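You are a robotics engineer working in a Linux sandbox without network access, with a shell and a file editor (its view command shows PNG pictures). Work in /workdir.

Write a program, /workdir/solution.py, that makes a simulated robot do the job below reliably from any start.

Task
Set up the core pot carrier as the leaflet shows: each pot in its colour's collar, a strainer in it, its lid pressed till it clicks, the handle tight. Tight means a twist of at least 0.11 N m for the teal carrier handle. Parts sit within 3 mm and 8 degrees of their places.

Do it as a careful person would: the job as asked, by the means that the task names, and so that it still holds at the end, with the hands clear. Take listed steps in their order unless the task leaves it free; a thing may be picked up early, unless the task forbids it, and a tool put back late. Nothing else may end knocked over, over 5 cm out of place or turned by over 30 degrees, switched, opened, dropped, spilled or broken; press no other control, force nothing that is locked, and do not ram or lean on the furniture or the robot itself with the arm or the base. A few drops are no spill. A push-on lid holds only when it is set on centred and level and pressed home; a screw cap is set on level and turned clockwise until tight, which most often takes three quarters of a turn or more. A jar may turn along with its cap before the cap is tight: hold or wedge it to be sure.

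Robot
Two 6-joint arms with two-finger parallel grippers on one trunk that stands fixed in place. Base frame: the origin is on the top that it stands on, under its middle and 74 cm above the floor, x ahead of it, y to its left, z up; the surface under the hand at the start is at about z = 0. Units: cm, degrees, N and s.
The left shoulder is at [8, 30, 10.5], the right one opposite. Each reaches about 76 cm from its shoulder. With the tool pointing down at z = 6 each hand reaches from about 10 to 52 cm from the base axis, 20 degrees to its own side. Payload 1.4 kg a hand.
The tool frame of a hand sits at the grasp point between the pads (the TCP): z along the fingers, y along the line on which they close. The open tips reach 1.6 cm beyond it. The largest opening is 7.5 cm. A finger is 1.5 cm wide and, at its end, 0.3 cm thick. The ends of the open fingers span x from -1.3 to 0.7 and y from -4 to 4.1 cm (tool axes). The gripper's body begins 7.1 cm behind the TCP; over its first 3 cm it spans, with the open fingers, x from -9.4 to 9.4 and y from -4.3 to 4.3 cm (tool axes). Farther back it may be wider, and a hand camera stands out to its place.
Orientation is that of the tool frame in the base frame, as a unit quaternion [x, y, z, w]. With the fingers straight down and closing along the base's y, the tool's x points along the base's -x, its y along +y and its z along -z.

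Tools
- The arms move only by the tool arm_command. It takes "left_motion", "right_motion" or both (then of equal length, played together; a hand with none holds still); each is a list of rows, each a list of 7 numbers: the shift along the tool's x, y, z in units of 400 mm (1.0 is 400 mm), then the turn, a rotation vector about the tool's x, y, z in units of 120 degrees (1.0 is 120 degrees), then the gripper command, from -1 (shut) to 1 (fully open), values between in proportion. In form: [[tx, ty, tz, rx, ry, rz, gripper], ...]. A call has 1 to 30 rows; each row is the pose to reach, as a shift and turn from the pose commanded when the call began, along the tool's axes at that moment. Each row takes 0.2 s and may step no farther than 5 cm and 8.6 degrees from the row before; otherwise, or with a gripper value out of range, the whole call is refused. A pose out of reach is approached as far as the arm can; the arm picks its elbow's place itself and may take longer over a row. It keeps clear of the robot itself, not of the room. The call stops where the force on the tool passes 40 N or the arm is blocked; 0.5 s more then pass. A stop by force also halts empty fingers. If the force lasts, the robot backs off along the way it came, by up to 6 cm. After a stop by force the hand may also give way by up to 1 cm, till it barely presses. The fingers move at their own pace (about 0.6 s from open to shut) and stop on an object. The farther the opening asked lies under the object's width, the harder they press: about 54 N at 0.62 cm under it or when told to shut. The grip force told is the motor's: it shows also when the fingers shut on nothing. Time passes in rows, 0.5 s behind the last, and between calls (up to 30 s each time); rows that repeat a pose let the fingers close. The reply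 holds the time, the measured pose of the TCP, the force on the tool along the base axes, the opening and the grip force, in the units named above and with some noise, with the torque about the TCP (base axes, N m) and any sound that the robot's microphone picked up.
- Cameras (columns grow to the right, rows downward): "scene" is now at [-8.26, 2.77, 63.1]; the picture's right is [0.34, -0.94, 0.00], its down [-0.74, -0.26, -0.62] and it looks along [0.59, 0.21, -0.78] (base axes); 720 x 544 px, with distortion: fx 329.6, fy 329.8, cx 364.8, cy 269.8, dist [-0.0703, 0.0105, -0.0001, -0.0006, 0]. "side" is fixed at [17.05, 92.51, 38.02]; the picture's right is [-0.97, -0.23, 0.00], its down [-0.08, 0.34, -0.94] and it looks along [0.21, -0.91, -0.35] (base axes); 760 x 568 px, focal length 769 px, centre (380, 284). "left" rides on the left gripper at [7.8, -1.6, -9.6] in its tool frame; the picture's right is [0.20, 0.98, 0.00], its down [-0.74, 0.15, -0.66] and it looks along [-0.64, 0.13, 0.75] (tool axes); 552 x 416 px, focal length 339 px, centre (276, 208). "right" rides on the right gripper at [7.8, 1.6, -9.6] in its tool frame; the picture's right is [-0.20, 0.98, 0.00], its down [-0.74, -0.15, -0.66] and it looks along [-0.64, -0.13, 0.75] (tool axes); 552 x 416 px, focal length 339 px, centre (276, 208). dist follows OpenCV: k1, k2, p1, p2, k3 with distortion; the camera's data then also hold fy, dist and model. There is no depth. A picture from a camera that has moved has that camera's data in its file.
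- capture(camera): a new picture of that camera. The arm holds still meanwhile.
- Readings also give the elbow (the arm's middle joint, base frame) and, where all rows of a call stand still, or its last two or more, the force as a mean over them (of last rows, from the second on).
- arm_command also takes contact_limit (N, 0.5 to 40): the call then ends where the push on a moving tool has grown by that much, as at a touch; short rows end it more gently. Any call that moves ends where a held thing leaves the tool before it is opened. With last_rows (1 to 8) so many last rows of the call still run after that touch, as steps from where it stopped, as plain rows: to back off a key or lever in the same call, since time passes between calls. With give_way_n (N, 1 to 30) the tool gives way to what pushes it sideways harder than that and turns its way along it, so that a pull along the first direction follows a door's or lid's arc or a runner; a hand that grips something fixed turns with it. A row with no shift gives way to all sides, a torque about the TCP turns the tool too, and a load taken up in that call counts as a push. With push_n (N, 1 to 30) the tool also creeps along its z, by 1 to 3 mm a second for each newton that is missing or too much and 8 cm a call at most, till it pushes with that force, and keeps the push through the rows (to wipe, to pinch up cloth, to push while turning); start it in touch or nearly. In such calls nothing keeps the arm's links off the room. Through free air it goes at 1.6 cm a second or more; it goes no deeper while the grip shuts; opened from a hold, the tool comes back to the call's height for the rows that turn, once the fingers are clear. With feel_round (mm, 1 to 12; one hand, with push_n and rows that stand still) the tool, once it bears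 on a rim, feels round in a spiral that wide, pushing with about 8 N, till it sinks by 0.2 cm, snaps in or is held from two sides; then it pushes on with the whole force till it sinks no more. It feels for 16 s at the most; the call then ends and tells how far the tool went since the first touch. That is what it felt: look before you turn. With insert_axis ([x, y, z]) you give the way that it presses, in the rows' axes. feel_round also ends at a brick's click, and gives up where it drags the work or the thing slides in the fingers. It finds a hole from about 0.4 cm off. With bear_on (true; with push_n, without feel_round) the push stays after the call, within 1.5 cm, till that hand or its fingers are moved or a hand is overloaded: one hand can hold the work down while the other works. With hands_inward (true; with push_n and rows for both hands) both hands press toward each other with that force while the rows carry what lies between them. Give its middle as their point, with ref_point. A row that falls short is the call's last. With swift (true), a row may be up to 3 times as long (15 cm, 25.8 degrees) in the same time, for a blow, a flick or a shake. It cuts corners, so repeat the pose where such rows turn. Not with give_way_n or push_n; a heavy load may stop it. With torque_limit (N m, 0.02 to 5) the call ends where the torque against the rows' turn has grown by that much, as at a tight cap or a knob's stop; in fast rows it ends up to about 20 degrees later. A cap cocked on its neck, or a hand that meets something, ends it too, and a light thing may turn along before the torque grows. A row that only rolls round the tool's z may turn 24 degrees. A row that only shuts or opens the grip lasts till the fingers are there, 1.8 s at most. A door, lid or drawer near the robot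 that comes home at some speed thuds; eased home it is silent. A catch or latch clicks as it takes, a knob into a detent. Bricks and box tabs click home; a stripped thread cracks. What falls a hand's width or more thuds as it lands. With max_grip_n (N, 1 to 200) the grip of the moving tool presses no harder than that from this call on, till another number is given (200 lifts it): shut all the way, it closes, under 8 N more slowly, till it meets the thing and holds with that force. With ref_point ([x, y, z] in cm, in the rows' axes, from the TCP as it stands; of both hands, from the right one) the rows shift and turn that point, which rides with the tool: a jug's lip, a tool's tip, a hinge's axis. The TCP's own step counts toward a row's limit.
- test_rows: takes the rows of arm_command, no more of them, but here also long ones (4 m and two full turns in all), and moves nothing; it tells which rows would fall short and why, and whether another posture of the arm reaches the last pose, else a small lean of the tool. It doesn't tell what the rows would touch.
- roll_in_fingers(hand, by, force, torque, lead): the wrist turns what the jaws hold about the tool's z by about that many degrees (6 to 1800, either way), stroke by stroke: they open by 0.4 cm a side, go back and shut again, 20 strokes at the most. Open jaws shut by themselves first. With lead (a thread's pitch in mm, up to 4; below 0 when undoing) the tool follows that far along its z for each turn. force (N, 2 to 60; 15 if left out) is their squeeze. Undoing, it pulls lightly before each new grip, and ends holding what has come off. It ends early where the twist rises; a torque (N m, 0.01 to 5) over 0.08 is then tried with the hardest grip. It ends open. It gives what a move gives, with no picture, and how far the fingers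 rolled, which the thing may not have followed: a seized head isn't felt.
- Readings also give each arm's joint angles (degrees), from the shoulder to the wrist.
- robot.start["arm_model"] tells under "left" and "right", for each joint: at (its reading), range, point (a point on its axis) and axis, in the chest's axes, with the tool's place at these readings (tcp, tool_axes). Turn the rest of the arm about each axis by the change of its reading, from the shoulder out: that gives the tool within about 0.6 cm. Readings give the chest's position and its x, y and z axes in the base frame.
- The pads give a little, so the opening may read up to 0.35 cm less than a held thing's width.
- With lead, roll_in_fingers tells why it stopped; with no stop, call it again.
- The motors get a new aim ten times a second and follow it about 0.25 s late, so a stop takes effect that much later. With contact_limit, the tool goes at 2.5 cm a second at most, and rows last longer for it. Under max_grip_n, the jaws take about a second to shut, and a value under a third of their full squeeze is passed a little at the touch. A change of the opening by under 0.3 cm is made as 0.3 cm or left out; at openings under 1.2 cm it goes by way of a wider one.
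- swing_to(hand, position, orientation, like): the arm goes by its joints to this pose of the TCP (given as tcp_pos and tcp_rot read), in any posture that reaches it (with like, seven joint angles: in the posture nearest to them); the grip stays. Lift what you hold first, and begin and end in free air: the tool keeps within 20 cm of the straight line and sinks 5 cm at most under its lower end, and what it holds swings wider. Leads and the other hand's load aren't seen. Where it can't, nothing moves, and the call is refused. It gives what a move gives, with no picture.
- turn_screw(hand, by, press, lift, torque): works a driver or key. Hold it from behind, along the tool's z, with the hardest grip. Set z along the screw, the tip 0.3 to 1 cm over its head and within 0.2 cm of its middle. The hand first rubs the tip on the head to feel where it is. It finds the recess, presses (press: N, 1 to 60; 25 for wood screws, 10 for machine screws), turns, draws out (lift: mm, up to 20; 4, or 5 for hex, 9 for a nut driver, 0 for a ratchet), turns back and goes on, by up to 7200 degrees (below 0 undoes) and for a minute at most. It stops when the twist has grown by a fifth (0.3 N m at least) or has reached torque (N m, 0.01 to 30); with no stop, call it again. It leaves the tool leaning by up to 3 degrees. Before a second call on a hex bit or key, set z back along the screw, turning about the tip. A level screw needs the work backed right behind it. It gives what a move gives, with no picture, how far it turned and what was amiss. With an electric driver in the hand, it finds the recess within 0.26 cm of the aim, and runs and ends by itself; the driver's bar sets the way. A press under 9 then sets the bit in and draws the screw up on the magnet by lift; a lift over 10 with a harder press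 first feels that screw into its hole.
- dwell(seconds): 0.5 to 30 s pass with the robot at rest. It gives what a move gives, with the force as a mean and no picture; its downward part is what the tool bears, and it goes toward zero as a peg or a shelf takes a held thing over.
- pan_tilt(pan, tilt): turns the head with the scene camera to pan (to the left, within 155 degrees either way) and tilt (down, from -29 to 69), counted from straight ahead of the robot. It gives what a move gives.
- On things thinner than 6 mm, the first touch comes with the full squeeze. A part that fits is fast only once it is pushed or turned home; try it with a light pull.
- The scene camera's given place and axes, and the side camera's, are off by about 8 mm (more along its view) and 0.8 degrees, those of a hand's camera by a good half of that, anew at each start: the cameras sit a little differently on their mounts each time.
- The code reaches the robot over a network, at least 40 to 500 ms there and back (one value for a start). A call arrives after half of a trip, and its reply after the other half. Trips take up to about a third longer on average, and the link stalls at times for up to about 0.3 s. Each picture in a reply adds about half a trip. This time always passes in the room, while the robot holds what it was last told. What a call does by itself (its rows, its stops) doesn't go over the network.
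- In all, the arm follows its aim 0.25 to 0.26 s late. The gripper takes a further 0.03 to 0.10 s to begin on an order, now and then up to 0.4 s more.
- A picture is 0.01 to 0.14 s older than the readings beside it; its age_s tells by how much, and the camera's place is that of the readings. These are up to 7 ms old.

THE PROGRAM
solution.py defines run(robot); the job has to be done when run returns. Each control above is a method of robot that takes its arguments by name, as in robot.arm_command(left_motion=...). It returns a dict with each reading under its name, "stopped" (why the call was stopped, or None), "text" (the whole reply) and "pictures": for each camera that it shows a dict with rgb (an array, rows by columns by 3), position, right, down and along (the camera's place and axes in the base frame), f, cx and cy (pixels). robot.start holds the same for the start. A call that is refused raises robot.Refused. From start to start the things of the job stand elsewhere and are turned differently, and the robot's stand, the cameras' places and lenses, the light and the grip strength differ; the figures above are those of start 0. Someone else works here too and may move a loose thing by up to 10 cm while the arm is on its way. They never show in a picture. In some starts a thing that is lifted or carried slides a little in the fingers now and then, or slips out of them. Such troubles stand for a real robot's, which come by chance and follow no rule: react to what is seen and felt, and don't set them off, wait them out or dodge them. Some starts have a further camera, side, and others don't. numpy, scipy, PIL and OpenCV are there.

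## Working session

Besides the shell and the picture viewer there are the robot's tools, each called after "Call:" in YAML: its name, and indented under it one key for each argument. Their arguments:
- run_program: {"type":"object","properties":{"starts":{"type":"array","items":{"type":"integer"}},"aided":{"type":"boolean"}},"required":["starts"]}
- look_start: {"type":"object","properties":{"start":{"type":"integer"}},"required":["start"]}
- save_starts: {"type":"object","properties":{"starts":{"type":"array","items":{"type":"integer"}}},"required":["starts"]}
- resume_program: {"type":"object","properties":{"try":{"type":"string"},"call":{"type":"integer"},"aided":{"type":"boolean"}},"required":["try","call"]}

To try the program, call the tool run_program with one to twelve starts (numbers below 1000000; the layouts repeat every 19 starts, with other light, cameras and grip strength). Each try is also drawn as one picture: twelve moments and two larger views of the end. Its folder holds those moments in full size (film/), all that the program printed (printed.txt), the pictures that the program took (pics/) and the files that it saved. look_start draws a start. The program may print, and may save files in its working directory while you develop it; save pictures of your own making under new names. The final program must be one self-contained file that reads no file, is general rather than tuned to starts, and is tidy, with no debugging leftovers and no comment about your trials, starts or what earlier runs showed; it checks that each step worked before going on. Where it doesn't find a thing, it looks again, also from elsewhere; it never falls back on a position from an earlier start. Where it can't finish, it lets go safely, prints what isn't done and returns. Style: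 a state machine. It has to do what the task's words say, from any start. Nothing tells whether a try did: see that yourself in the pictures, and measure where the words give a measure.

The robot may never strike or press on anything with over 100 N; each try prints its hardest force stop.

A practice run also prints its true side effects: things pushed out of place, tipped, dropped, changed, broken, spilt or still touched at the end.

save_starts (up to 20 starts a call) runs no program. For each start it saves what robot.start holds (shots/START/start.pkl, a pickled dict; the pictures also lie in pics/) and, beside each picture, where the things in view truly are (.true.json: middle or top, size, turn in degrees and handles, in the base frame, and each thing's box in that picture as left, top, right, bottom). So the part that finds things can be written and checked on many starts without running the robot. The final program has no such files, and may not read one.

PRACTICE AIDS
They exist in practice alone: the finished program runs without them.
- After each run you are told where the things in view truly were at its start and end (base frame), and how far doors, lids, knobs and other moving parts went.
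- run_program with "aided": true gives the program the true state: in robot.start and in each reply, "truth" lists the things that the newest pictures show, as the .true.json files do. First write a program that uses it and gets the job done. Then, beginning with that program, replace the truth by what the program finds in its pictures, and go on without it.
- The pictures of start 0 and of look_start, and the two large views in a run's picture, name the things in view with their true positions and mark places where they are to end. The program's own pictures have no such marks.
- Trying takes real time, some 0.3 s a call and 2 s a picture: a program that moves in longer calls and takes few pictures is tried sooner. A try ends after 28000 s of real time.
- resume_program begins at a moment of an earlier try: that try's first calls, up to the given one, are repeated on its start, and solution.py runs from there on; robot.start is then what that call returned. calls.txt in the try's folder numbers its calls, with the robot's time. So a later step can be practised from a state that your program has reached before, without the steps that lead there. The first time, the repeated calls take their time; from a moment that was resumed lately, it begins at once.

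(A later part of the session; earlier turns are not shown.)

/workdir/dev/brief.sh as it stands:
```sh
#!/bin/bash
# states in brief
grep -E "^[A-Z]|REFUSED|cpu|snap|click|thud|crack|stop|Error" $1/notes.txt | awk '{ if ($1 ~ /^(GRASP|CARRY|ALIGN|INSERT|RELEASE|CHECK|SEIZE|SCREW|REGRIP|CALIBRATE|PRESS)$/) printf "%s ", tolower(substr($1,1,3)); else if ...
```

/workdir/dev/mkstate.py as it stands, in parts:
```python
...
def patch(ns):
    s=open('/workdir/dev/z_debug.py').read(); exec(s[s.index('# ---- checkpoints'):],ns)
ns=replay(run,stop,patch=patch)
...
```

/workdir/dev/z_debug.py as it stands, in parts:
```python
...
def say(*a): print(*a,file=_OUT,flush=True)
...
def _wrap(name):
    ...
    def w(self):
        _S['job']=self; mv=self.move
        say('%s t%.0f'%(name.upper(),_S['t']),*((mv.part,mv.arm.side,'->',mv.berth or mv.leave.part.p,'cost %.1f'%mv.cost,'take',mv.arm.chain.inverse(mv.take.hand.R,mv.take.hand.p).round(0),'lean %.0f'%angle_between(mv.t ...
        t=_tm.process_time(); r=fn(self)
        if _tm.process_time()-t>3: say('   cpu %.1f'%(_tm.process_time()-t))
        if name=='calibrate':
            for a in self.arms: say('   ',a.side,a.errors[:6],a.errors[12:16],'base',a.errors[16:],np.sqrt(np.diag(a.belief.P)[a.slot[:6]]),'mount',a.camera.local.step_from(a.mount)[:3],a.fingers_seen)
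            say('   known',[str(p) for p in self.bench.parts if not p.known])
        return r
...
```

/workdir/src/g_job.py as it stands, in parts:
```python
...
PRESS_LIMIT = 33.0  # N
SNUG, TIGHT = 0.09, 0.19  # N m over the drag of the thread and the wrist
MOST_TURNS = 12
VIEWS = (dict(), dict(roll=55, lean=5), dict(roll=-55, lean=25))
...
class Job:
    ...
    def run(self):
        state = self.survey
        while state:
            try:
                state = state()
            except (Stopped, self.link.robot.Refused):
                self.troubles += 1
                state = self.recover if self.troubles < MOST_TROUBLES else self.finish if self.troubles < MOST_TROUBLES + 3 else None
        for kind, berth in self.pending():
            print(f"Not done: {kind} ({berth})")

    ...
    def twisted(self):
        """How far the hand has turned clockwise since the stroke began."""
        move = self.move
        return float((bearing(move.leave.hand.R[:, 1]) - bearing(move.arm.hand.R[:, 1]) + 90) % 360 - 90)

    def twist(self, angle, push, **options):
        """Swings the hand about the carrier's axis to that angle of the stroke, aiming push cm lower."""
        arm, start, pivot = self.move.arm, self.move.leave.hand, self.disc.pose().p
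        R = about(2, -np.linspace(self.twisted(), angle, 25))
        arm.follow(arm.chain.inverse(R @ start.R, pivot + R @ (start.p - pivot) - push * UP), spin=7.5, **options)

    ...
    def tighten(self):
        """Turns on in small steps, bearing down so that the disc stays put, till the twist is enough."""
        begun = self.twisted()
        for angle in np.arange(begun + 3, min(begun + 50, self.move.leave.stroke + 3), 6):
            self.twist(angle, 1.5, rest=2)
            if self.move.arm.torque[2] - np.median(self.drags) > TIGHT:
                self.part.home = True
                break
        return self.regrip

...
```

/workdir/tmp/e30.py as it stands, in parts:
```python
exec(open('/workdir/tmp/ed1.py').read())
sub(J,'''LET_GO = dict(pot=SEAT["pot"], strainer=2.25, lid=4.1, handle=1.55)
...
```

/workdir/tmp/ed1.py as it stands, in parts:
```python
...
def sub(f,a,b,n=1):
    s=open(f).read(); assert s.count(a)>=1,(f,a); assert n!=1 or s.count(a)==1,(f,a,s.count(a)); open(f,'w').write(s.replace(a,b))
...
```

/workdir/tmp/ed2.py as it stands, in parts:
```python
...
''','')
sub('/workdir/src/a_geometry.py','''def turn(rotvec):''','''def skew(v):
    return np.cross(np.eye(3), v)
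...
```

```bash
cd /workdir && sed -n 215,440p src/b_vision.py
```

```text
    return points[keep], pixels[keep], normals[keep], crease[keep], stuff[keep], weight[keep]


def search_edges(view, pixels, normals, crease, stuff, reach):
    """Looks along each normal for its edge; gives the offsets in pixels and how sure each is."""
    steps = np.arange(-reach - 3, reach + 3.01, 0.5)
    lines = pixels[:, None] + steps[:, None] * normals[:, None]
    colour, likeness = view.sample(view.rgb, lines), np.zeros(lines.shape[:2], np.float32)
    for name in set(stuff):
        likeness[stuff == name] = view.sample(view.like(name), lines[stuff == name])
    change = (colour[:, 4:-8] + colour[:, 5:-7] - colour[:, 7:-5] - colour[:, 8:-4]) / 2
    inside = np.maximum(likeness[:, 1:-11], likeness[:, 3:-9])
    outside = np.minimum(likeness[:, 11:-1], likeness[:, 12:])
    strength = np.where(crease[:, None], np.maximum(change.sum(2), 0) * 0.58, np.linalg.norm(change, axis=2))
    plain = crease | (stuff == "strainer")
    merit = strength * (0.1 + inside * np.where(plain[:, None], 1.0, 1.0 - 0.8 * outside))
    steps = steps[6:-6]
    merit *= np.exp(-0.5 * (steps / reach) ** 2) * (view.sample(view.clear, lines[:, 6:-6]) > 0.99)
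    merit[:, 1:-1] *= (strength[:, 1:-1] >= strength[:, :-2]) & (strength[:, 1:-1] > strength[:, 2:])
    best, row = merit[:, 1:-1].argmax(1) + 1, np.arange(len(pixels))
    before, peak, after = strength[row, best - 1], strength[row, best], strength[row, best + 1]
    offset = steps[best] + np.clip(0.25 * (before - after) / np.minimum(before - 2 * peak + after, -1e-6), -0.5, 0.5)
    return offset, ramp(merit[row, best], 2.0, 9.0)


def pose_slopes(view, world, pivot):
    """How the pixels of points move with a step of the frame at pivot that carries them."""
    pixels = view.project(world)
    by_shift = np.stack([(view.project(world + 1e-3 * e) - pixels) / 1e-3 for e in np.eye(3)], -1)
    return np.concatenate([by_shift, np.cross((world - pivot)[:, None], by_shift)], -1)


def spread(shift, tilt, pivot=(0, 0, 0)):
    """A covariance for steps of a pose that tilts about a pivot, which is given from its origin."""
    lever = np.block([[np.eye(3), skew(pivot)], [np.zeros((3, 3)), np.eye(3)]])
    return lever @ np.diag(np.r_[np.broadcast_to(shift, 3), np.radians(np.broadcast_to(tilt, 3))] ** 2) @ lever.T


def fit_outline(view, drums, prior, doubt, screens=(), reaches=(7, 5, 3, 2.5, 2), start=None):
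    """Moves the drums from prior (doubt is its covariance) till their edges lie on the picture's."""
    pose, stiffness = start or prior, np.linalg.inv(doubt)
    for reach in reaches:
        points, pixels, normals, crease, stuff, weight = visible_edges(view, drums, pose, screens)
        if len(points) < 12:
            return Fit(pose, np.zeros((6, 6)), 0, len(points))
        offset, sure = search_edges(view, pixels, normals, crease, stuff, reach)
        targets, width = pixels + offset[:, None] * normals, max(0.7, 0.3 * reach)
        for _ in range(4):
            world = pose(points)
            miss = np.sum((targets - view.project(world)) * normals, 1)
            slopes = np.einsum("ni,nij->nj", normals, pose_slopes(view, world, pose.p))
            weights = weight * sure / (1 + (miss / width) ** 2) ** 2 / max(1.0, width) ** 2
            information = slopes.T @ (slopes * weights[:, None])
            pull = slopes.T @ (weights * miss) - stiffness @ pose.step_from(prior)
            pose = pose.moved(np.linalg.solve(information + stiffness, pull))
    return Fit(pose, information, float(np.sum(sure * (abs(miss) < 1.2))), len(points))


def template_score(view, places, samples, stuff):
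    """Mean likeness of the samples (toward the camera, across, up) round each place, and the share in view."""
    toward = heading(bearing(view.pose.p - places))
    frames = np.stack([toward, np.cross(UP, toward), toward * 0 + UP], 1)
    pixels = view.project(places[:, None] + np.asarray(samples, float) @ frames)
    clear = view.sample(view.clear, pixels)
    return (view.sample(view.like(stuff), pixels) * clear).sum(1) / np.maximum(clear.sum(1), 1), clear.mean(1)


def arc(radius, z, first=0, last=330, step=30):
    return heading(np.arange(first, last + 1, step)) * radius + UP * z


def collar_offset(colour):
    return heading(-60.0 * COLOURS.index(colour)) * COLLAR_CIRCLE


def part_drums(kind, colour=None):
    if kind == "handle":
        return [Drum("teal", *piece) for piece in HANDLE]
    radius, height, bore = SHAPES[kind]
    return [Drum(colour or kind, radius, 0, height, bore)]


def carrier_drums(filled):
    """The disc and its collars; filled tells for each colour the kinds that are in place."""
    drums = [Drum("disc", DISC_RADIUS, DISC_TOP - 0.01, DISC_TOP, through=True, weight=0.4)]
    return drums + [Drum(colour, COLLAR_OUTER, DISC_TOP, COLLAR_TOP, 0 if filled[colour] else COLLAR_INNER,
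                         collar_offset(colour), not filled[colour]) for colour in COLOURS]


def search_disc(view, filled, around, extent):
    """Finds the ring of colours near a place. Gives its rough pose, its score and the collars' places."""
    step, maps = 0.3, []
    grid = level_grid(around, extent + 8, step)
    for colour in COLOURS:
        stuff = "faint " + colour if np.linalg.norm(view.pose.p - at_height(around, 0)) > 40 else colour
        tinted = cv2.dilate(view.like(stuff), np.ones((25, 25), np.uint8))
        near = view.sample(tinted, view.project(grid + heading(bearing(view.pose.p - grid)) * 1.9 + UP * 2)) > 0.5
        near |= view.sample(tinted, view.project(grid + UP * 3)) > 0.5
        if filled[colour]:
            inner = np.vstack([arc(1.9, 2.2, -90, 90), arc(2.05, 1.7, -60, 60), arc(1.6, 2.7, -60, 60)])
            outer = np.vstack([arc(2.7, DISC_TOP, -90, 90), arc(1.0, SEAT["lid"] + 1.8)[:12 * ("lid" in filled[colour])]])
            if "lid" not in filled[colour]:
                inner = np.vstack([inner, arc(1.5, POT_RIM, -90, 90)])
                outer = np.vstack([outer, arc(2.2, POT_RIM, 120, 240)])
        else:
            inner = np.vstack([arc(1.88, COLLAR_TOP), arc(2.05, 1.75, -60, 60)])
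            outer = np.vstack([arc(0.5, 1.75), arc(2.7, DISC_TOP, -90, 90), arc(2.7, COLLAR_TOP, 90, 270)])
        score = np.zeros(grid.shape[:2], np.float32)
        if near.any():
            found, share = template_score(view, grid[near], inner, stuff)
            spill = template_score(view, grid[near], outer, stuff)[0]
            score[near] = np.maximum(found - 1.5 * spill, 0) * ramp(share, 0.15, 0.7)
        maps.append(cv2.GaussianBlur(score, (0, 0), 0.7))
    wide = [cv2.GaussianBlur(cv2.dilate(m, np.ones((3, 3), np.uint8)), (0, 0), 1.0) for m in maps]
    pad, best = int(7 / step), (-1, None)
    for yaw in np.arange(0.0, 360, 3):
        shifts = [np.round((about(2, yaw) @ collar_offset(c))[:2] / step).astype(int) + pad for c in COLOURS]
        size = len(grid) - 2 * pad
        total = sum(m[i:i + size, j:j + size] for m, (i, j) in zip(wide, shifts))
        i, j = np.unravel_index(total.argmax(), total.shape)
        if total[i, j] > best[0]:
            best = (float(total[i, j]), upright(grid[i + pad, j + pad], yaw))
    collars = {}
    for colour, score in zip(COLOURS, maps):
        score = score * (span(grid, best[1](collar_offset(colour))) < 1.3)
        if score.max() > 0.3:
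            top = score > 0.85 * score.max()
            collars[colour] = np.average(grid[top], 0, score[top])
    return best[1], best[0], collars


def pose_from_collars(view, collars, prior, doubt, start):
    """The disc's pose that puts its collars where they were seen."""
    pose, stiffness = start, np.linalg.inv(doubt)
    points = np.array([collar_offset(c) for c in collars]) + 2 * UP
    targets = view.project(np.array(list(collars.values())) + 2 * UP)
    for _ in range(6):
        miss = targets - view.project(pose(points))
        slopes = pose_slopes(view, pose(points), pose.p).reshape(-1, 6)
        weights = np.repeat(1 / (9 + np.sum(miss ** 2, 1) / 4), 2)
        pull = slopes.T @ (weights * miss.ravel()) - stiffness @ pose.step_from(prior)
        pose = pose.moved(np.linalg.solve(slopes.T @ (slopes * weights[:, None]) + stiffness, pull))
    return pose


def level_grid(around, extent, step):
    ticks = np.arange(-extent, extent + step / 2, step)
    return np.stack(np.meshgrid(ticks + around[0], ticks + around[1], [0.0], indexing="ij"), -1)[:, :, 0]


def search_standing(view, kind, stuff, places):
    """The places where an upright part seems to stand, the likeliest first."""
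    radius, height, _ = SHAPES[kind]
    places = places[view.sample(view.like(stuff), view.project(places + UP * 0.7 * height)) > 0.3]
    if not len(places):
        return []
    inner = np.vstack([arc(radius - 0.2, height, 0, 320, 40), arc(radius, 0.5, -60, 60), arc(radius, height - 0.4, -60, 60),
                       arc(radius / 2, height, 0, 270, 90)])
    outer = np.vstack([arc(radius + 0.6, 0.0, -90, 90), arc(radius + 0.6, height, 90, 270),
                       arc(radius + 0.5, height / 2, 90, 270, 180)])
    found, share = template_score(view, places, inner, stuff)
    score = (found - 1.2 * template_score(view, places, outer, stuff)[0]) * ramp(share, 0.3, 0.7)
    peaks = []
    while score.max() > 0.3 and len(peaks) < 12:
        near = span(places, places[score.argmax()]) < 1.6 * radius
        top = near & (score > 0.9 * score.max())
        peaks.append(np.average(places[top], 0, score[top]))
        score[near] = 0
    return peaks


def patches(mask, least):
    """The pixels (column, row) of each connected patch, the largest first."""
    _, labels, stats, _ = cv2.connectedComponentsWithStats(np.uint8(mask))
    order = 1 + np.argsort(-stats[1:, cv2.CC_STAT_AREA])
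    return [np.argwhere(labels == k)[:, ::-1] for k in order if stats[k, cv2.CC_STAT_AREA] >= least]


def table_outline(view):
    """Points round the part of the table top that is in view."""
    mask = cv2.morphologyEx(np.uint8(view.like("table") > 0.8), cv2.MORPH_OPEN, np.ones((9, 9), np.uint8))
    found = patches(mask, 2500)
    return np.float32(view.on_level(np.vstack(found)[::7], 0.0)[:, :2]) if found else np.zeros((0, 2), np.float32)


LEAFLET_WIDTH, LEAFLET_HEIGHT, LEAFLET_LEAN = 41.5, 30.0, 28.0


def search_leaflet(view):
    """The frame of the leaflet's face, at the middle of its foot with x into it, or None."""
    def face(across, up):
        return np.array([(0, a * LEAFLET_WIDTH / 2, u) for a in across for u in up]) @ about(1, LEAFLET_LEAN).T

    row = np.linspace(-0.95, 0.95, 12)
    paper = cv2.dilate(view.like("paper"), np.ones((5, 5), np.uint8))
    groups = ((face(row, (4, 11, 18, 25, 28.5)), paper, 1.5), (face((-1.12, 1.12), (4, 11, 18, 25)), paper, -0.7),
              (face(row, (0.6, 1.5)), view.like("table"), -1.0), (face(row, (0,)) - (0.6, 0, 0), view.like("table"), 0.6),
              (face((-1.06, 1.06), (0.5, 2)), view.like("table"), 0.3), (face((-0.97, 0.97), (0.8, 2)), view.like("table"), -0.3))
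    seeds = np.argwhere(cv2.blur(paper, (61, 61)) > 0.45)[::50, ::-1]
    if not len(seeds):
        return None
    seeds = view.on_level(seeds, LEAFLET_HEIGHT * 0.45)
    seeds = seeds[span(seeds, np.zeros(3)) < 95]
    if not len(seeds):
        return None
    place = np.median(seeds, 0)
    yaw = bearing(place)
    for extent, step, turns in ((18, 1.5, np.arange(-60, 61, 5)), (2, 0.33, np.arange(-5, 5.1, 1))):
        places, scores = level_grid(place, extent, step).reshape(-1, 3), []
        for change in turns:
            scores.append(0)
            for points, image, weight in groups:
                pixels = view.project(places[:, None] + points @ about(2, yaw + change).T)
                clear = view.sample(view.clear, pixels)
                scores[-1] += weight * (view.sample(image, pixels) * clear).sum(1) / (clear.sum(1) + 1)
        k, m = np.unravel_index(np.argmax(scores), np.shape(scores))
        place, yaw = places[m], yaw + turns[k]
    return Pose(about(2, yaw) @ about(1, LEAFLET_LEAN), place) if np.max(scores) > 1.0 else None
```

```bash
cd /workdir && for r in runs/0{1[4-9],2[0-3]}_start*; do [ -f $r/notes.txt ] && awk -v r=$r '/^TIGHTEN/{on=1; printf "%s", (seen?" /":r); seen=1; next} /^[A-Z]/{on=0} on&&/ arm /{for(i=1;i<=NF;i++) if($i=="Tz") printf " %s",$(i+1)} END{if(seen) print ""}' $r/notes.txt; done | head -40; for r in runs/02[03]_start*; do awk '/^SCREW/{on=1; next} /^[A-Z]/{on=0} on&&/ arm /{for(i=1;i<=NF;i++) if($i=="Tz") printf " %s",$(i+1)} END{print ""}' $r/notes.txt; done
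```

```text
runs/015_start0 0.13 0.21 0.37
runs/015_start8 0.2 / 0.16 0.4
runs/019_start3 0.19 0.17 0.17 0.23 0.36
runs/019_start5 0.18 0.14 0.24 / 0.24 0.57
runs/020_start1 0.16 0.16 0.4
runs/020_start4 0.1 0.15 / 0.09 0.49
runs/020_start6 0.12 / 0.09 0.49
runs/020_start7 0.24 0.29
runs/023_start15 0.14 0.09 0.27
runs/023_start2 0.2 0.18 / 0.1 0.2 0.45
runs/023_start9 0.2 0.13 / 0.17 0.54
 0.06 0.02 0.07 0.04 0.09 0.04 0.07 0.11 0.07 0.04 0.04 -0.12
 0.13 0.09 0.03 0.08 0.05 0.1 0.1 0.11 0.08 0.03 0.08 -0.13 -0.06
 0.0 0.04 0.11 0.1 0.06 0.09 0.09 0.09 0.09 0.08 0.11 -0.09 -0.11
 0.1 0.08 0.11 -0.01 0.05 0.06 0.09 0.12 0.0 0.08 0.07 -0.21
 0.08 0.07 0.08 0.03 0.04 -0.03 0.08 0.08 0.06 0.01 0.03 -0.06
 0.05 0.11 0.1 0.13 0.08 0.08 0.11 0.04 0.09 0.07 0.06 -0.13 -0.11
 0.05 0.06 0.04 0.07 0.06 0.03 0.06 0.07 0.06 0.05 0.08 -0.12 -0.1
```

```bash
cd /workdir && cat > tmp/e31.py <<'EOF'
exec(open('/workdir/tmp/ed1.py').read())
sub(J,'''SNUG, TIGHT = 0.09, 0.19  # N m over the drag of the thread and the wrist
''','''SNUG, TIGHT, FIRM = 0.09, 0.19, 0.28  # N m over the drag of the thread and the wrist
''')
sub(J,'''        """Turns on in small steps, bearing down so that the disc stays put, till the twist is enough."""
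        begun = self.twisted()
        for angle in np.arange(begun + 3, min(begun + 50, self.move.leave.stroke + 3), 6):
            self.twist(angle, 1.5, rest=2)
            if self.move.arm.torque[2] - np.median(self.drags) > TIGHT:
''','''        """Turns on in small steps, bearing down so that the disc stays put, till the twist reads firm, or tight twice."""
        begun, twists = self.twisted(), [0.0]
        for angle in np.arange(begun + 3, min(begun + 50, self.move.leave.stroke + 3), 4):
            self.twist(angle, 1.5, rest=2)
            twists.append(self.move.arm.torque[2] - np.median(self.drags))
            if twists[-1] > FIRM or min(twists[-2:]) > TIGHT:
''')
sub(J,'''            except (Stopped, self.link.robot.Refused):
                self.troubles += 1
''','''            except Exception as trouble:
                if not isinstance(trouble, Stopped):
                    print(f"The step '{state.__name__}' was cut short: {trouble!r}")
                self.troubles += 1
''')
s=open('/workdir/src/a_geometry.py').read()
s='''"""Sets up the core pot carrier: pots into their collars, strainers in, lids on till they click, the handle tight.

The outlines of the disc and the parts are fitted to the pictures, and one Kalman filter keeps their poses
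together with the errors of the arms and the cameras. The state machine Job takes one part after the other,
leads it into its seat by sight and checks it there; what is missing or amiss is looked for and done again.
"""
'''+s
open('/workdir/src/a_geometry.py','w').write(s)
sub('/workdir/dev/z_debug.py','''        t=_tm.process_time(); r=fn(self)
''','''        t=_tm.process_time()
        try: r=fn(self)
        except Stopped: raise
        except Exception: say('Error',_tb.format_exc()); raise
''')
EOF
python tmp/e31.py && python build.py z_debug && python -c "import solution"
```

```text
(no output)
```

Call:
run_program:
  starts: [100,101,102,103,104,105,106,107,108,109]

```text
start 100: the program ran to its end; ended at 890 s after 630 calls; force stops 0; side effects: none; picture: runs/024_start100/film.png
truly, at the start (base frame, cm): carrier disc middle [28.7, -19.6, 1.1], turned 176.0 degrees; red core pot middle [37.8, -41.0, 1.9], turned -90.0 degrees; white core strainer middle [44.5, -41.0, 2.2], turned -90.0 degrees; orange core pot middle [37.0, 14.7, 1.9], turned -81.0 degrees; white core strainer middle [43.6, 15.7, 2.2], turned -81.0 degrees; yellow core pot middle [39.1, 1.3, 1.9], turned -81.0 degrees; white core strainer middle [45.7, 2.3, 2.2], turned -81.0 degrees; green core pot middle [37.8, -47.8, 1.9], turned -90.0 degrees; white core strainer middle [44.5, -47.8, 2.2], turned -90.0 degrees; blue core pot middle [37.8, -34.2, 1.9], turned -90.0 degrees; white core strainer middle [44.5, -34.2, 2.2], turned -90.0 degrees; purple core pot middle [38.0, 8.0, 1.9], turned -81.0 degrees; white core strainer middle [44.6, 9.0, 2.2], turned -81.0 degrees; pale blue pot lid middle [31.1, -41.0, 1.3], turned -90.0 degrees; pale blue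 pot lid middle [30.4, 13.7, 1.3], turned -81.0 degrees; pale blue pot lid middle [32.4, 0.3, 1.3], turned -81.0 degrees
truly, at the end (base frame, cm): carrier disc middle [28.7, -19.7, 1.1], turned 180.0 degrees; red core pot middle [28.6, -25.3, 2.8], turned -64.0 degrees; white core strainer middle [33.5, -22.6, 3.5], turned -51.0 degrees; orange core pot middle [23.8, -22.4, 2.8], turned -119.0 degrees; white core strainer middle [23.7, -22.4, 3.5], turned -119.0 degrees; yellow core pot middle [23.8, -16.9, 2.8], turned -89.0 degrees; white core strainer middle [28.7, -25.2, 3.5], turned -119.0 degrees; green core pot middle [28.7, -14.1, 2.8], turned -34.0 degrees; blue core pot middle [33.5, -17.0, 2.8], turned -43.0 degrees; white core strainer middle [33.5, -17.0, 3.5], turned -44.0 degrees; purple core pot middle [33.5, -22.6, 2.8], turned -111.0 degrees; white core strainer middle [23.7, -16.9, 3.5], turned -99.0 degrees; pale blue pot lid middle [33.5, -22.6, 4.7], turned -14.0 degrees; pale blue pot lid middle [23.8, -16.9, 4.7], turned -88.0 degrees; pale blue pot lid middle [28.7, -14.1, 4.7], turned -149.0 degrees; pale blue pot lid middle [23.8, -22.4, 4.7], turned -106.0 degrees

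start 101: the program ran to its end; ended at 1065 s after 648 calls; force stops 0; side effects: none; picture: runs/024_start101/film.png
truly, at the start (base frame, cm): carrier disc middle [38.5, 13.7, 1.1], turned 131.0 degrees; red core pot middle [37.8, -11.0, 1.9], turned -90.0 degrees; white core strainer middle [44.5, -11.0, 2.2], turned -90.0 degrees; orange core pot middle [38.3, 46.1, 1.9], turned -85.0 degrees; white core strainer middle [45.0, 46.7, 2.2], turned -85.0 degrees; yellow core pot middle [39.5, 32.5, 1.9], turned -85.0 degrees; white core strainer middle [46.2, 33.1, 2.2], turned -85.0 degrees; green core pot middle [37.8, -17.8, 1.9], turned -90.0 degrees; white core strainer middle [44.5, -17.8, 2.2], turned -90.0 degrees; blue core pot middle [37.8, -4.2, 1.9], turned -90.0 degrees; white core strainer middle [44.5, -4.2, 2.2], turned -90.0 degrees; purple core pot middle [38.9, 39.3, 1.9], turned -85.0 degrees; white core strainer middle [45.6, 39.9, 2.2], turned -85.0 degrees; pale blue pot lid middle [31.1, -11.0, 1.3], turned -90.0 degrees; pale blue pot lid middle [31.6, 45.5, 1.3], turned -85.0 degrees; pale blue pot lid middle [32.8, 32.0, 1.3], turned -85.0 degrees
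truly, at the end (base frame, cm): carrier disc middle [38.5, 13.7, 1.1], turned 130.0 degrees; red core pot middle [34.3, 10.0, 2.8], turned -89.0 degrees; white core strainer middle [37.6, 19.2, 3.5], turned 14.0 degrees; orange core pot middle [33.3, 15.6, 2.8], turned -133.0 degrees; white core strainer middle [42.9, 17.3, 3.5], turned -124.0 degrees; yellow core pot middle [37.5, 19.2, 2.8], turned -125.0 degrees; white core strainer middle [43.9, 11.8, 3.5], turned -127.0 degrees; green core pot middle [42.8, 17.3, 2.8], turned -6.0 degrees; white core strainer middle [33.4, 15.6, 3.5], turned -10.0 degrees; blue core pot middle [43.9, 11.8, 2.8], turned -74.0 degrees; white core strainer middle [34.4, 10.0, 3.5], turned -89.0 degrees; purple core pot middle [39.6, 8.2, 2.8], turned -136.0 degrees; white core strainer middle [39.7, 8.1, 3.5], turned -136.0 degrees; pale blue pot lid middle [37.5, 19.2, 4.7], turned -72.0 degrees; pale blue pot lid middle [42.8, 17.3, 4.7], turned -175.0 degrees; pale blue pot lid middle [43.9, 11.8, 4.7], turned -125.0 degrees

start 102: the program ran to its end; ended at 1071 s after 571 calls; force stops 0; side effects: none; picture: runs/024_start102/film.png
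truly, at the start (base frame, cm): carrier disc middle [31.4, -17.9, 1.1], turned -90.0 degrees; red core pot middle [37.8, -41.0, 1.9], turned -90.0 degrees; white core strainer middle [44.5, -41.0, 2.2], turned -90.0 degrees; orange core pot middle [37.1, 14.8, 1.9], turned -91.0 degrees; white core strainer middle [43.8, 14.7, 2.2], turned -91.0 degrees; yellow core pot middle [36.9, 1.2, 1.9], turned -91.0 degrees; white core strainer middle [43.6, 1.1, 2.2], turned -91.0 degrees; green core pot middle [37.8, -47.8, 1.9], turned -90.0 degrees; white core strainer middle [44.5, -47.8, 2.2], turned -90.0 degrees; blue core pot middle [37.8, -34.2, 1.9], turned -90.0 degrees; white core strainer middle [44.5, -34.2, 2.2], turned -90.0 degrees; purple core pot middle [37.0, 8.0, 1.9], turned -91.0 degrees; white core strainer middle [43.7, 7.9, 2.2], turned -91.0 degrees; pale blue pot lid middle [31.1, -41.0, 1.3], turned -90.0 degrees; pale blue pot lid middle [30.4, 14.9, 1.3], turned -91.0 degrees; pale blue pot lid middle [30.2, 1.3, 1.3], turned -91.0 degrees
truly, at the end (base frame, cm): carrier disc middle [31.5, -17.9, 1.1], turned -89.0 degrees; red core pot middle [37.2, -17.7, 2.8], turned -58.0 degrees; white core strainer middle [34.2, -12.9, 3.5], turned -39.0 degrees; orange core pot middle [34.5, -22.6, 2.8], turned -118.0 degrees; white core strainer middle [26.0, -18.0, 3.5], turned -149.0 degrees; yellow core pot middle [28.8, -22.7, 2.8], turned -120.0 degrees; white core strainer middle [28.5, -13.0, 3.5], turned -103.0 degrees; green core pot middle [26.0, -18.0, 2.8], turned -47.0 degrees; white core strainer middle [34.5, -22.6, 3.5], turned -29.0 degrees; blue core pot middle [28.6, -13.1, 2.8], turned -36.0 degrees; white core strainer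 middle [37.3, -17.7, 3.5], turned -49.0 degrees; purple core pot middle [34.2, -12.9, 2.8], turned -109.0 degrees; white core strainer middle [28.8, -22.7, 3.5], turned -95.0 degrees; pale blue pot lid middle [34.2, -12.9, 4.7], turned -9.0 degrees; pale blue pot lid middle [26.0, -18.0, 4.7], turned -58.0 degrees; pale blue pot lid middle [28.6, -13.1, 4.7], turned -120.0 degrees

start 103: the program ran to its end; ended at 1112 s after 649 calls; force stops 0; side effects: none; picture: runs/024_start103/film.png
truly, at the start (base frame, cm): carrier disc middle [21.1, -23.9, 1.1], turned 89.0 degrees; red core pot middle [32.8, -46.0, 1.9], turned -90.0 degrees; white core strainer middle [39.5, -46.0, 2.2], turned -90.0 degrees; orange core pot middle [33.1, 10.3, 1.9], turned -82.0 degrees; white core strainer middle [39.8, 11.2, 2.2], turned -82.0 degrees; yellow core pot middle [35.1, -3.2, 1.9], turned -82.0 degrees; white core strainer middle [41.7, -2.2, 2.2], turned -82.0 degrees; green core pot middle [32.8, -52.8, 1.9], turned -90.0 degrees; white core strainer middle [39.5, -52.8, 2.2], turned -90.0 degrees; blue core pot middle [32.8, -39.2, 1.9], turned -90.0 degrees; white core strainer middle [39.5, -39.2, 2.2], turned -90.0 degrees; purple core pot middle [34.1, 3.6, 1.9], turned -82.0 degrees; white core strainer middle [40.7, 4.5, 2.2], turned -82.0 degrees; pale blue pot lid middle [26.1, -46.0, 1.3], turned -90.0 degrees; pale blue pot lid middle [26.5, 9.3, 1.3], turned -82.0 degrees; pale blue pot lid middle [28.4, -4.1, 1.3], turned -82.0 degrees
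truly, at the end (base frame, cm): carrier disc middle [21.0, -24.7, 1.1], turned 99.0 degrees; red core pot middle [15.4, -25.6, 2.8], turned -60.0 degrees; white core strainer middle [23.0, -19.5, 3.5], turned -31.0 degrees; orange core pot middle [17.5, -20.3, 2.8], turned -103.0 degrees; white core strainer middle [15.3, -25.6, 3.5], turned -122.0 degrees; yellow core pot middle [23.0, -19.5, 2.8], turned -91.0 degrees; white core strainer middle [17.5, -20.3, 3.5], turned -103.0 degrees; green core pot middle [26.5, -23.9, 2.8], turned -50.0 degrees; white core strainer middle [24.4, -29.2, 3.5], turned -72.0 degrees; blue core pot middle [24.5, -29.1, 2.8], turned -69.0 degrees; white core strainer middle [26.5, -23.9, 3.5], turned -40.0 degrees; purple core pot middle [19.1, -29.9, 2.8], turned -142.0 degrees; white core strainer middle [19.1, -29.9, 3.5], turned -151.0 degrees; pale blue pot lid middle [23.0, -19.5, 4.7], turned -10.0 degrees; pale blue pot lid middle [15.4, -25.6, 4.7], turned -132.0 degrees; pale blue pot lid middle [17.5, -20.3, 4.7], turned -112.0 degrees

start 104: the program ran to its end; ended at 903 s after 589 calls; force stops 0; side effects: none; picture: runs/024_start104/film.png
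truly, at the start (base frame, cm): carrier disc middle [27.7, -19.6, 1.1], turned 110.0 degrees; red core pot middle [33.3, -45.4, 1.9], turned -93.0 degrees; white core strainer middle [40.0, -45.8, 2.2], turned -93.0 degrees; orange core pot middle [32.8, 10.8, 1.9], turned -90.0 degrees; white core strainer middle [39.5, 10.8, 2.2], turned -90.0 degrees; yellow core pot middle [32.8, -2.8, 1.9], turned -90.0 degrees; white core strainer middle [39.5, -2.8, 2.2], turned -90.0 degrees; green core pot middle [32.9, -52.2, 1.9], turned -93.0 degrees; blue core pot middle [33.7, -38.6, 1.9], turned -93.0 degrees; white core strainer middle [40.4, -39.0, 2.2], turned -93.0 degrees; purple core pot middle [32.8, 4.0, 1.9], turned -90.0 degrees; white core strainer middle [39.5, 4.0, 2.2], turned -90.0 degrees; pale blue pot lid middle [26.6, -45.0, 1.3], turned -93.0 degrees; pale blue pot lid middle [26.1, 10.8, 1.3], turned -90.0 degrees; pale blue pot lid middle [26.1, -2.8, 1.3], turned -90.0 degrees; pale blue pot lid middle [26.2, -51.8, 1.3], turned -93.0 degrees
truly, at the end (base frame, cm): carrier disc middle [28.0, -19.7, 1.1], turned 113.0 degrees; red core pot middle [22.9, -21.8, 2.8], turned -60.0 degrees; white core strainer middle [28.8, -14.0, 3.5], turned -40.0 degrees; orange core pot middle [23.6, -16.3, 2.8], turned -109.0 degrees; white core strainer middle [22.9, -21.9, 3.5], turned -134.0 degrees; yellow core pot middle [28.8, -14.1, 2.8], turned -97.0 degrees; white core strainer middle [23.6, -16.3, 3.5], turned -83.0 degrees; green core pot middle [33.2, -17.4, 2.8], turned -42.0 degrees; white core strainer middle [32.6, -23.1, 3.5], turned -30.0 degrees; blue core pot middle [32.6, -23.0, 2.8], turned -61.0 degrees; white core strainer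 middle [33.2, -17.5, 3.5], turned -53.0 degrees; purple core pot middle [27.5, -25.2, 2.8], turned -127.0 degrees; white core strainer middle [27.4, -25.2, 3.5], turned -147.0 degrees; pale blue pot lid middle [28.8, -14.1, 4.7], turned -60.0 degrees; pale blue pot lid middle [22.9, -21.8, 4.7], turned -147.0 degrees; pale blue pot lid middle [23.6, -16.3, 4.7], turned -98.0 degrees

start 105: the program ran to its end; ended at 886 s after 597 calls; force stops 0; side effects: none; picture: runs/024_start105/film.png
truly, at the start (base frame, cm): carrier disc middle [29.3, -22.0, 1.1], turned -73.0 degrees; red core pot middle [27.8, -46.0, 1.9], turned -90.0 degrees; white core strainer middle [34.5, -46.0, 2.2], turned -90.0 degrees; orange core pot middle [25.9, 9.3, 1.9], turned -84.0 degrees; white core strainer middle [32.5, 10.0, 2.2], turned -84.0 degrees; yellow core pot middle [27.3, -4.2, 1.9], turned -84.0 degrees; white core strainer middle [33.9, -3.5, 2.2], turned -84.0 degrees; green core pot middle [27.8, -52.8, 1.9], turned -90.0 degrees; white core strainer middle [34.5, -52.8, 2.2], turned -90.0 degrees; blue core pot middle [27.8, -39.2, 1.9], turned -90.0 degrees; white core strainer middle [34.5, -39.2, 2.2], turned -90.0 degrees; purple core pot middle [26.6, 2.5, 1.9], turned -84.0 degrees; white core strainer middle [33.2, 3.2, 2.2], turned -84.0 degrees; pale blue pot lid middle [21.1, -46.0, 1.3], turned -90.0 degrees; pale blue pot lid middle [19.2, 8.6, 1.3], turned -84.0 degrees; pale blue pot lid middle [20.6, -4.9, 1.3], turned -84.0 degrees
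truly, at the end (base frame, cm): carrier disc middle [29.3, -22.1, 1.1], turned -72.0 degrees; red core pot middle [34.7, -20.4, 2.8], turned -28.0 degrees; white core strainer middle [30.6, -16.5, 3.5], turned -49.0 degrees; orange core pot middle [33.5, -25.8, 2.8], turned -133.0 degrees; white core strainer middle [28.2, -27.5, 3.5], turned -153.0 degrees; yellow core pot middle [28.2, -27.5, 2.8], turned -132.0 degrees; white core strainer middle [24.0, -23.7, 3.5], turned -121.0 degrees; green core pot middle [24.0, -23.7, 2.8], turned -57.0 degrees; white core strainer middle [33.5, -25.7, 3.5], turned -39.0 degrees; blue core pot middle [25.2, -18.3, 2.8], turned -46.0 degrees; white core strainer middle [34.7, -20.4, 3.5], turned -57.0 degrees; purple core pot middle [30.6, -16.5, 2.8], turned -104.0 degrees; white core strainer middle [25.2, -18.2, 3.5], turned -105.0 degrees; pale blue pot lid middle [30.6, -16.5, 4.7], turned -59.0 degrees; pale blue pot lid middle [24.0, -23.7, 4.7], turned -146.0 degrees; pale blue pot lid middle [25.2, -18.3, 4.7], turned -106.0 degrees

start 106: the program ran to its end; ended at 964 s after 617 calls; force stops 0; side effects: none; picture: runs/024_start106/film.png
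truly, at the start (base frame, cm): carrier disc middle [34.1, -15.8, 1.1], turned 62.0 degrees; red core pot middle [37.8, -41.0, 1.9], turned -90.0 degrees; white core strainer middle [44.5, -41.0, 2.2], turned -90.0 degrees; orange core pot middle [37.8, 15.0, 1.9], turned -91.0 degrees; white core strainer middle [44.5, 14.9, 2.2], turned -91.0 degrees; yellow core pot middle [37.5, 1.4, 1.9], turned -91.0 degrees; white core strainer middle [44.2, 1.3, 2.2], turned -91.0 degrees; green core pot middle [37.8, -47.8, 1.9], turned -90.0 degrees; white core strainer middle [44.5, -47.8, 2.2], turned -90.0 degrees; blue core pot middle [37.8, -34.2, 1.9], turned -90.0 degrees; white core strainer middle [44.5, -34.2, 2.2], turned -90.0 degrees; purple core pot middle [37.6, 8.2, 1.9], turned -91.0 degrees; white core strainer middle [44.3, 8.1, 2.2], turned -91.0 degrees; pale blue pot lid middle [31.1, -41.0, 1.3], turned -90.0 degrees; pale blue pot lid middle [31.1, 15.1, 1.3], turned -91.0 degrees; pale blue pot lid middle [30.8, 1.5, 1.3], turned -91.0 degrees
truly, at the end (base frame, cm): carrier disc middle [34.2, -15.7, 1.1], turned 62.0 degrees; red core pot middle [29.3, -13.1, 2.8], turned -40.0 degrees; white core strainer middle [39.3, -18.4, 3.5], turned -37.0 degrees; orange core pot middle [34.0, -10.1, 2.8], turned -132.0 degrees; white core strainer middle [29.5, -18.7, 3.5], turned -132.0 degrees; yellow core pot middle [39.0, -12.7, 2.8], turned -110.0 degrees; white core strainer middle [34.5, -21.2, 3.5], turned -130.0 degrees; green core pot middle [39.3, -18.4, 2.8], turned -59.0 degrees; white core strainer middle [34.1, -10.1, 3.5], turned -18.0 degrees; blue core pot middle [34.5, -21.3, 2.8], turned -58.0 degrees; white core strainer middle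 [39.0, -12.7, 3.5], turned -20.0 degrees; purple core pot middle [29.5, -18.7, 2.8], turned -103.0 degrees; white core strainer middle [29.3, -13.1, 3.5], turned -102.0 degrees; pale blue pot lid middle [39.3, -18.4, 4.7], turned -39.0 degrees; pale blue pot lid middle [29.5, -18.7, 4.7], turned -125.0 degrees; pale blue pot lid middle [34.5, -21.3, 4.7], turned -133.0 degrees

start 107: the program ran to its end; ended at 1001 s after 623 calls; force stops 0; side effects: none; picture: runs/024_start107/film.png
truly, at the start (base frame, cm): carrier disc middle [36.2, -15.7, 1.1], turned 135.0 degrees; red core pot middle [37.8, -41.0, 1.9], turned -90.0 degrees; white core strainer middle [44.5, -41.0, 2.2], turned -90.0 degrees; orange core pot middle [37.8, 15.8, 1.9], turned -90.0 degrees; white core strainer middle [44.5, 15.8, 2.2], turned -90.0 degrees; yellow core pot middle [37.8, 2.2, 1.9], turned -90.0 degrees; white core strainer middle [44.5, 2.2, 2.2], turned -90.0 degrees; green core pot middle [37.8, -47.8, 1.9], turned -90.0 degrees; white core strainer middle [44.5, -47.8, 2.2], turned -90.0 degrees; blue core pot middle [37.8, -34.2, 1.9], turned -90.0 degrees; white core strainer middle [44.5, -34.2, 2.2], turned -90.0 degrees; purple core pot middle [37.8, 9.0, 1.9], turned -90.0 degrees; white core strainer middle [44.5, 9.0, 2.2], turned -90.0 degrees; pale blue pot lid middle [31.1, -41.0, 1.3], turned -90.0 degrees; pale blue pot lid middle [31.1, 15.8, 1.3], turned -90.0 degrees; pale blue pot lid middle [31.1, 2.2, 1.3], turned -90.0 degrees
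truly, at the end (base frame, cm): carrier disc middle [36.1, -16.0, 1.1], turned 136.0 degrees; red core pot middle [32.3, -20.0, 2.8], turned -55.0 degrees; white core strainer middle [41.7, -17.3, 3.5], turned -49.0 degrees; orange core pot middle [30.7, -14.6, 2.8], turned -130.0 degrees; white core strainer middle [32.3, -20.1, 3.5], turned 148.0 degrees; yellow core pot middle [34.7, -10.5, 2.8], turned -103.0 degrees; white core strainer middle [37.8, -21.4, 3.5], turned -121.0 degrees; green core pot middle [40.1, -12.0, 2.8], turned -46.0 degrees; blue core pot middle [41.6, -17.3, 2.8], turned -54.0 degrees; white core strainer middle [40.2, -12.0, 3.5], turned -52.0 degrees; purple core pot middle [37.8, -21.4, 2.8], turned -87.0 degrees; white core strainer middle [30.7, -14.6, 3.5], turned -130.0 degrees; pale blue pot lid middle [41.6, -17.3, 4.7], turned -19.0 degrees; pale blue pot lid middle [32.3, -20.0, 4.7], turned -128.0 degrees; pale blue pot lid middle [37.8, -21.4, 4.7], turned -111.0 degrees; pale blue pot lid middle [34.7, -10.5, 4.7], turned -49.0 degrees

start 108: the program ran to its end; ended at 468 s after 375 calls; force stops 0; side effects: none; picture: runs/024_start108/film.png
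truly, at the start (base frame, cm): carrier disc middle [39.4, -5.4, 1.1], turned -39.0 degrees; red core pot middle [55.7, -23.5, 1.9], turned -45.0 degrees; white core strainer middle [60.5, -18.7, 2.2], turned -45.0 degrees; orange core pot middle [17.4, 15.8, 1.9], turned -42.0 degrees; white core strainer middle [21.9, 20.8, 2.2], turned -42.0 degrees; yellow core pot middle [27.6, 6.8, 1.9], turned -42.0 degrees; white core strainer middle [32.0, 11.8, 2.2], turned -42.0 degrees; green core pot middle [60.5, -28.3, 1.9], turned -45.0 degrees; white core strainer middle [65.3, -23.5, 2.2], turned -45.0 degrees; blue core pot middle [50.9, -18.7, 1.9], turned -45.0 degrees; white core strainer middle [55.6, -13.9, 2.2], turned -45.0 degrees; purple core pot middle [22.5, 11.3, 1.9], turned -42.0 degrees; white core strainer middle [27.0, 16.3, 2.2], turned -42.0 degrees; pale blue pot lid middle [51.0, -28.2, 1.3], turned -45.0 degrees; pale blue pot lid middle [13.0, 10.8, 1.3], turned -42.0 degrees; pale blue pot lid middle [23.1, 1.8, 1.3], turned -42.0 degrees
truly, at the end (base frame, cm): carrier disc middle [39.4, -5.4, 1.1], turned -39.0 degrees; red core pot middle [43.1, -1.2, 2.8], turned -9.0 degrees; white core strainer middle [41.4, -10.6, 3.5], turned -35.0 degrees; orange core pot middle [44.9, -6.4, 2.8], turned -64.0 degrees; white core strainer middle [37.4, -0.2, 3.5], turned -83.0 degrees; yellow core pot middle [41.3, -10.7, 2.8], turned -73.0 degrees; white core strainer middle [43.1, -1.1, 3.5], turned -55.0 degrees; green core pot middle [35.8, -9.7, 2.8], turned -14.0 degrees; white core strainer middle [35.8, -9.7, 3.5], turned -14.0 degrees; blue core pot middle [33.8, -4.6, 2.8], turned -5.0 degrees; white core strainer middle [33.8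, -4.6, 3.5], turned -5.0 degrees; purple core pot middle [37.4, -0.2, 2.8], turned -32.0 degrees; white core strainer middle [45.0, -6.4, 3.5], turned -85.0 degrees; pale blue pot lid middle [51.0, -28.2, 1.3], turned -45.0 degrees; pale blue pot lid middle [13.0, 10.8, 1.3], turned -42.0 degrees; pale blue pot lid middle [43.1, -1.2, 4.7], turned -27.0 degrees
Not done: lid (orange)
Not done: lid (yellow)
Not done: lid (green)
Not done: lid (blue)
Not done: lid (purple)
Not done: handle (centre)

start 109: the program ran to its end; ended at 882 s after 619 calls; force stops 0; side effects: none; picture: runs/024_start109/film.png
truly, at the start (base frame, cm): carrier disc middle [30.4, -16.4, 1.1], turned -91.0 degrees; red core pot middle [37.8, -41.0, 1.9], turned -90.0 degrees; white core strainer middle [44.5, -41.0, 2.2], turned -90.0 degrees; orange core pot middle [36.3, 16.1, 1.9], turned -85.0 degrees; white core strainer middle [43.0, 16.7, 2.2], turned -85.0 degrees; yellow core pot middle [37.4, 2.5, 1.9], turned -85.0 degrees; white core strainer middle [44.1, 3.1, 2.2], turned -85.0 degrees; green core pot middle [37.8, -47.8, 1.9], turned -90.0 degrees; white core strainer middle [44.5, -47.8, 2.2], turned -90.0 degrees; blue core pot middle [37.8, -34.2, 1.9], turned -90.0 degrees; white core strainer middle [44.5, -34.2, 2.2], turned -90.0 degrees; purple core pot middle [36.9, 9.3, 1.9], turned -85.0 degrees; white core strainer middle [43.5, 9.9, 2.2], turned -85.0 degrees; pale blue pot lid middle [31.1, -41.0, 1.3], turned -90.0 degrees; pale blue pot lid middle [29.6, 15.5, 1.3], turned -85.0 degrees; pale blue pot lid middle [30.8, 2.0, 1.3], turned -85.0 degrees
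truly, at the end (base frame, cm): carrier disc middle [30.4, -16.5, 1.1], turned -88.0 degrees; red core pot middle [36.0, -16.3, 2.8], turned -57.0 degrees; white core strainer middle [36.1, -16.3, 3.5], turned -25.0 degrees; orange core pot middle [33.4, -21.3, 2.8], turned 137.0 degrees; white core strainer middle [27.9, -21.4, 3.5], turned 171.0 degrees; yellow core pot middle [27.8, -21.4, 2.8], turned -113.0 degrees; white core strainer middle [33.4, -21.3, 3.5], turned -94.0 degrees; green core pot middle [24.8, -16.7, 2.8], turned -36.0 degrees; white core strainer middle [27.5, -11.7, 3.5], turned -39.0 degrees; blue core pot middle [27.5, -11.8, 2.8], turned -35.0 degrees; white core strainer middle [33.1, -11.6, 3.5], turned -57.0 degrees; purple core pot middle [33.0, -11.6, 2.8], turned -102.0 degrees; white core strainer middle [24.8, -16.7, 3.5], turned -101.0 degrees; pale blue pot lid middle [36.0, -16.3, 4.7], turned -18.0 degrees; pale blue pot lid middle [27.8, -21.4, 4.7], turned -173.0 degrees; pale blue pot lid middle [33.4, -21.3, 4.7], turned -93.0 degrees
```

```bash
cd /workdir; ls runs/024_start108 | head; bash dev/brief.sh runs/024_start108 60 | cut -c1-1500 | tail -12
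```

```text
calls.txt
film
film.png
log.pkl
notes.txt
pics
printed.txt
solution.py
t141 green pot right -> green cost 3.2 | gra car ali ins rel che 
t160 strainer left -> red cost 1.1 | gra car ali ins rel che 
t182 strainer right -> orange cost 1.4 | gra car ali ins rel che 
t211 strainer left -> purple cost 0.9 | gra car ali ins rel che 
t233 strainer right -> [ 33.8 -21.2   0. ] cost 2.4 | gra SET_DOWN t248 strainer | 
t256 strainer right -> yellow cost 0.8 | gra car ali ins rel che 
t273 strainer right -> blue cost 2.0 | gra car ali ins rel che 
t291 strainer right -> [ 29.8 -14.4   0. ] cost 3.3 | gra SET_DOWN t301 strainer | 
t310 strainer right -> green cost 0.8 | gra car ali ins rel che EXAMINE t328 lid | 
t328 lid left -> red cost 1.2 | gra car ali HOOK t346 lid | rel che pre SNAP#299 
t371 lid right -> orange cost 1.3 | gra car ali HOOK t392 lid | rel che pre che pre 
t437 lid right -> orange cost 2.2 | gra car ali HOOK t450 lid | ali HOOK t458 lid | rel che pre FINISH t465 orange lid | END t468 | 
```

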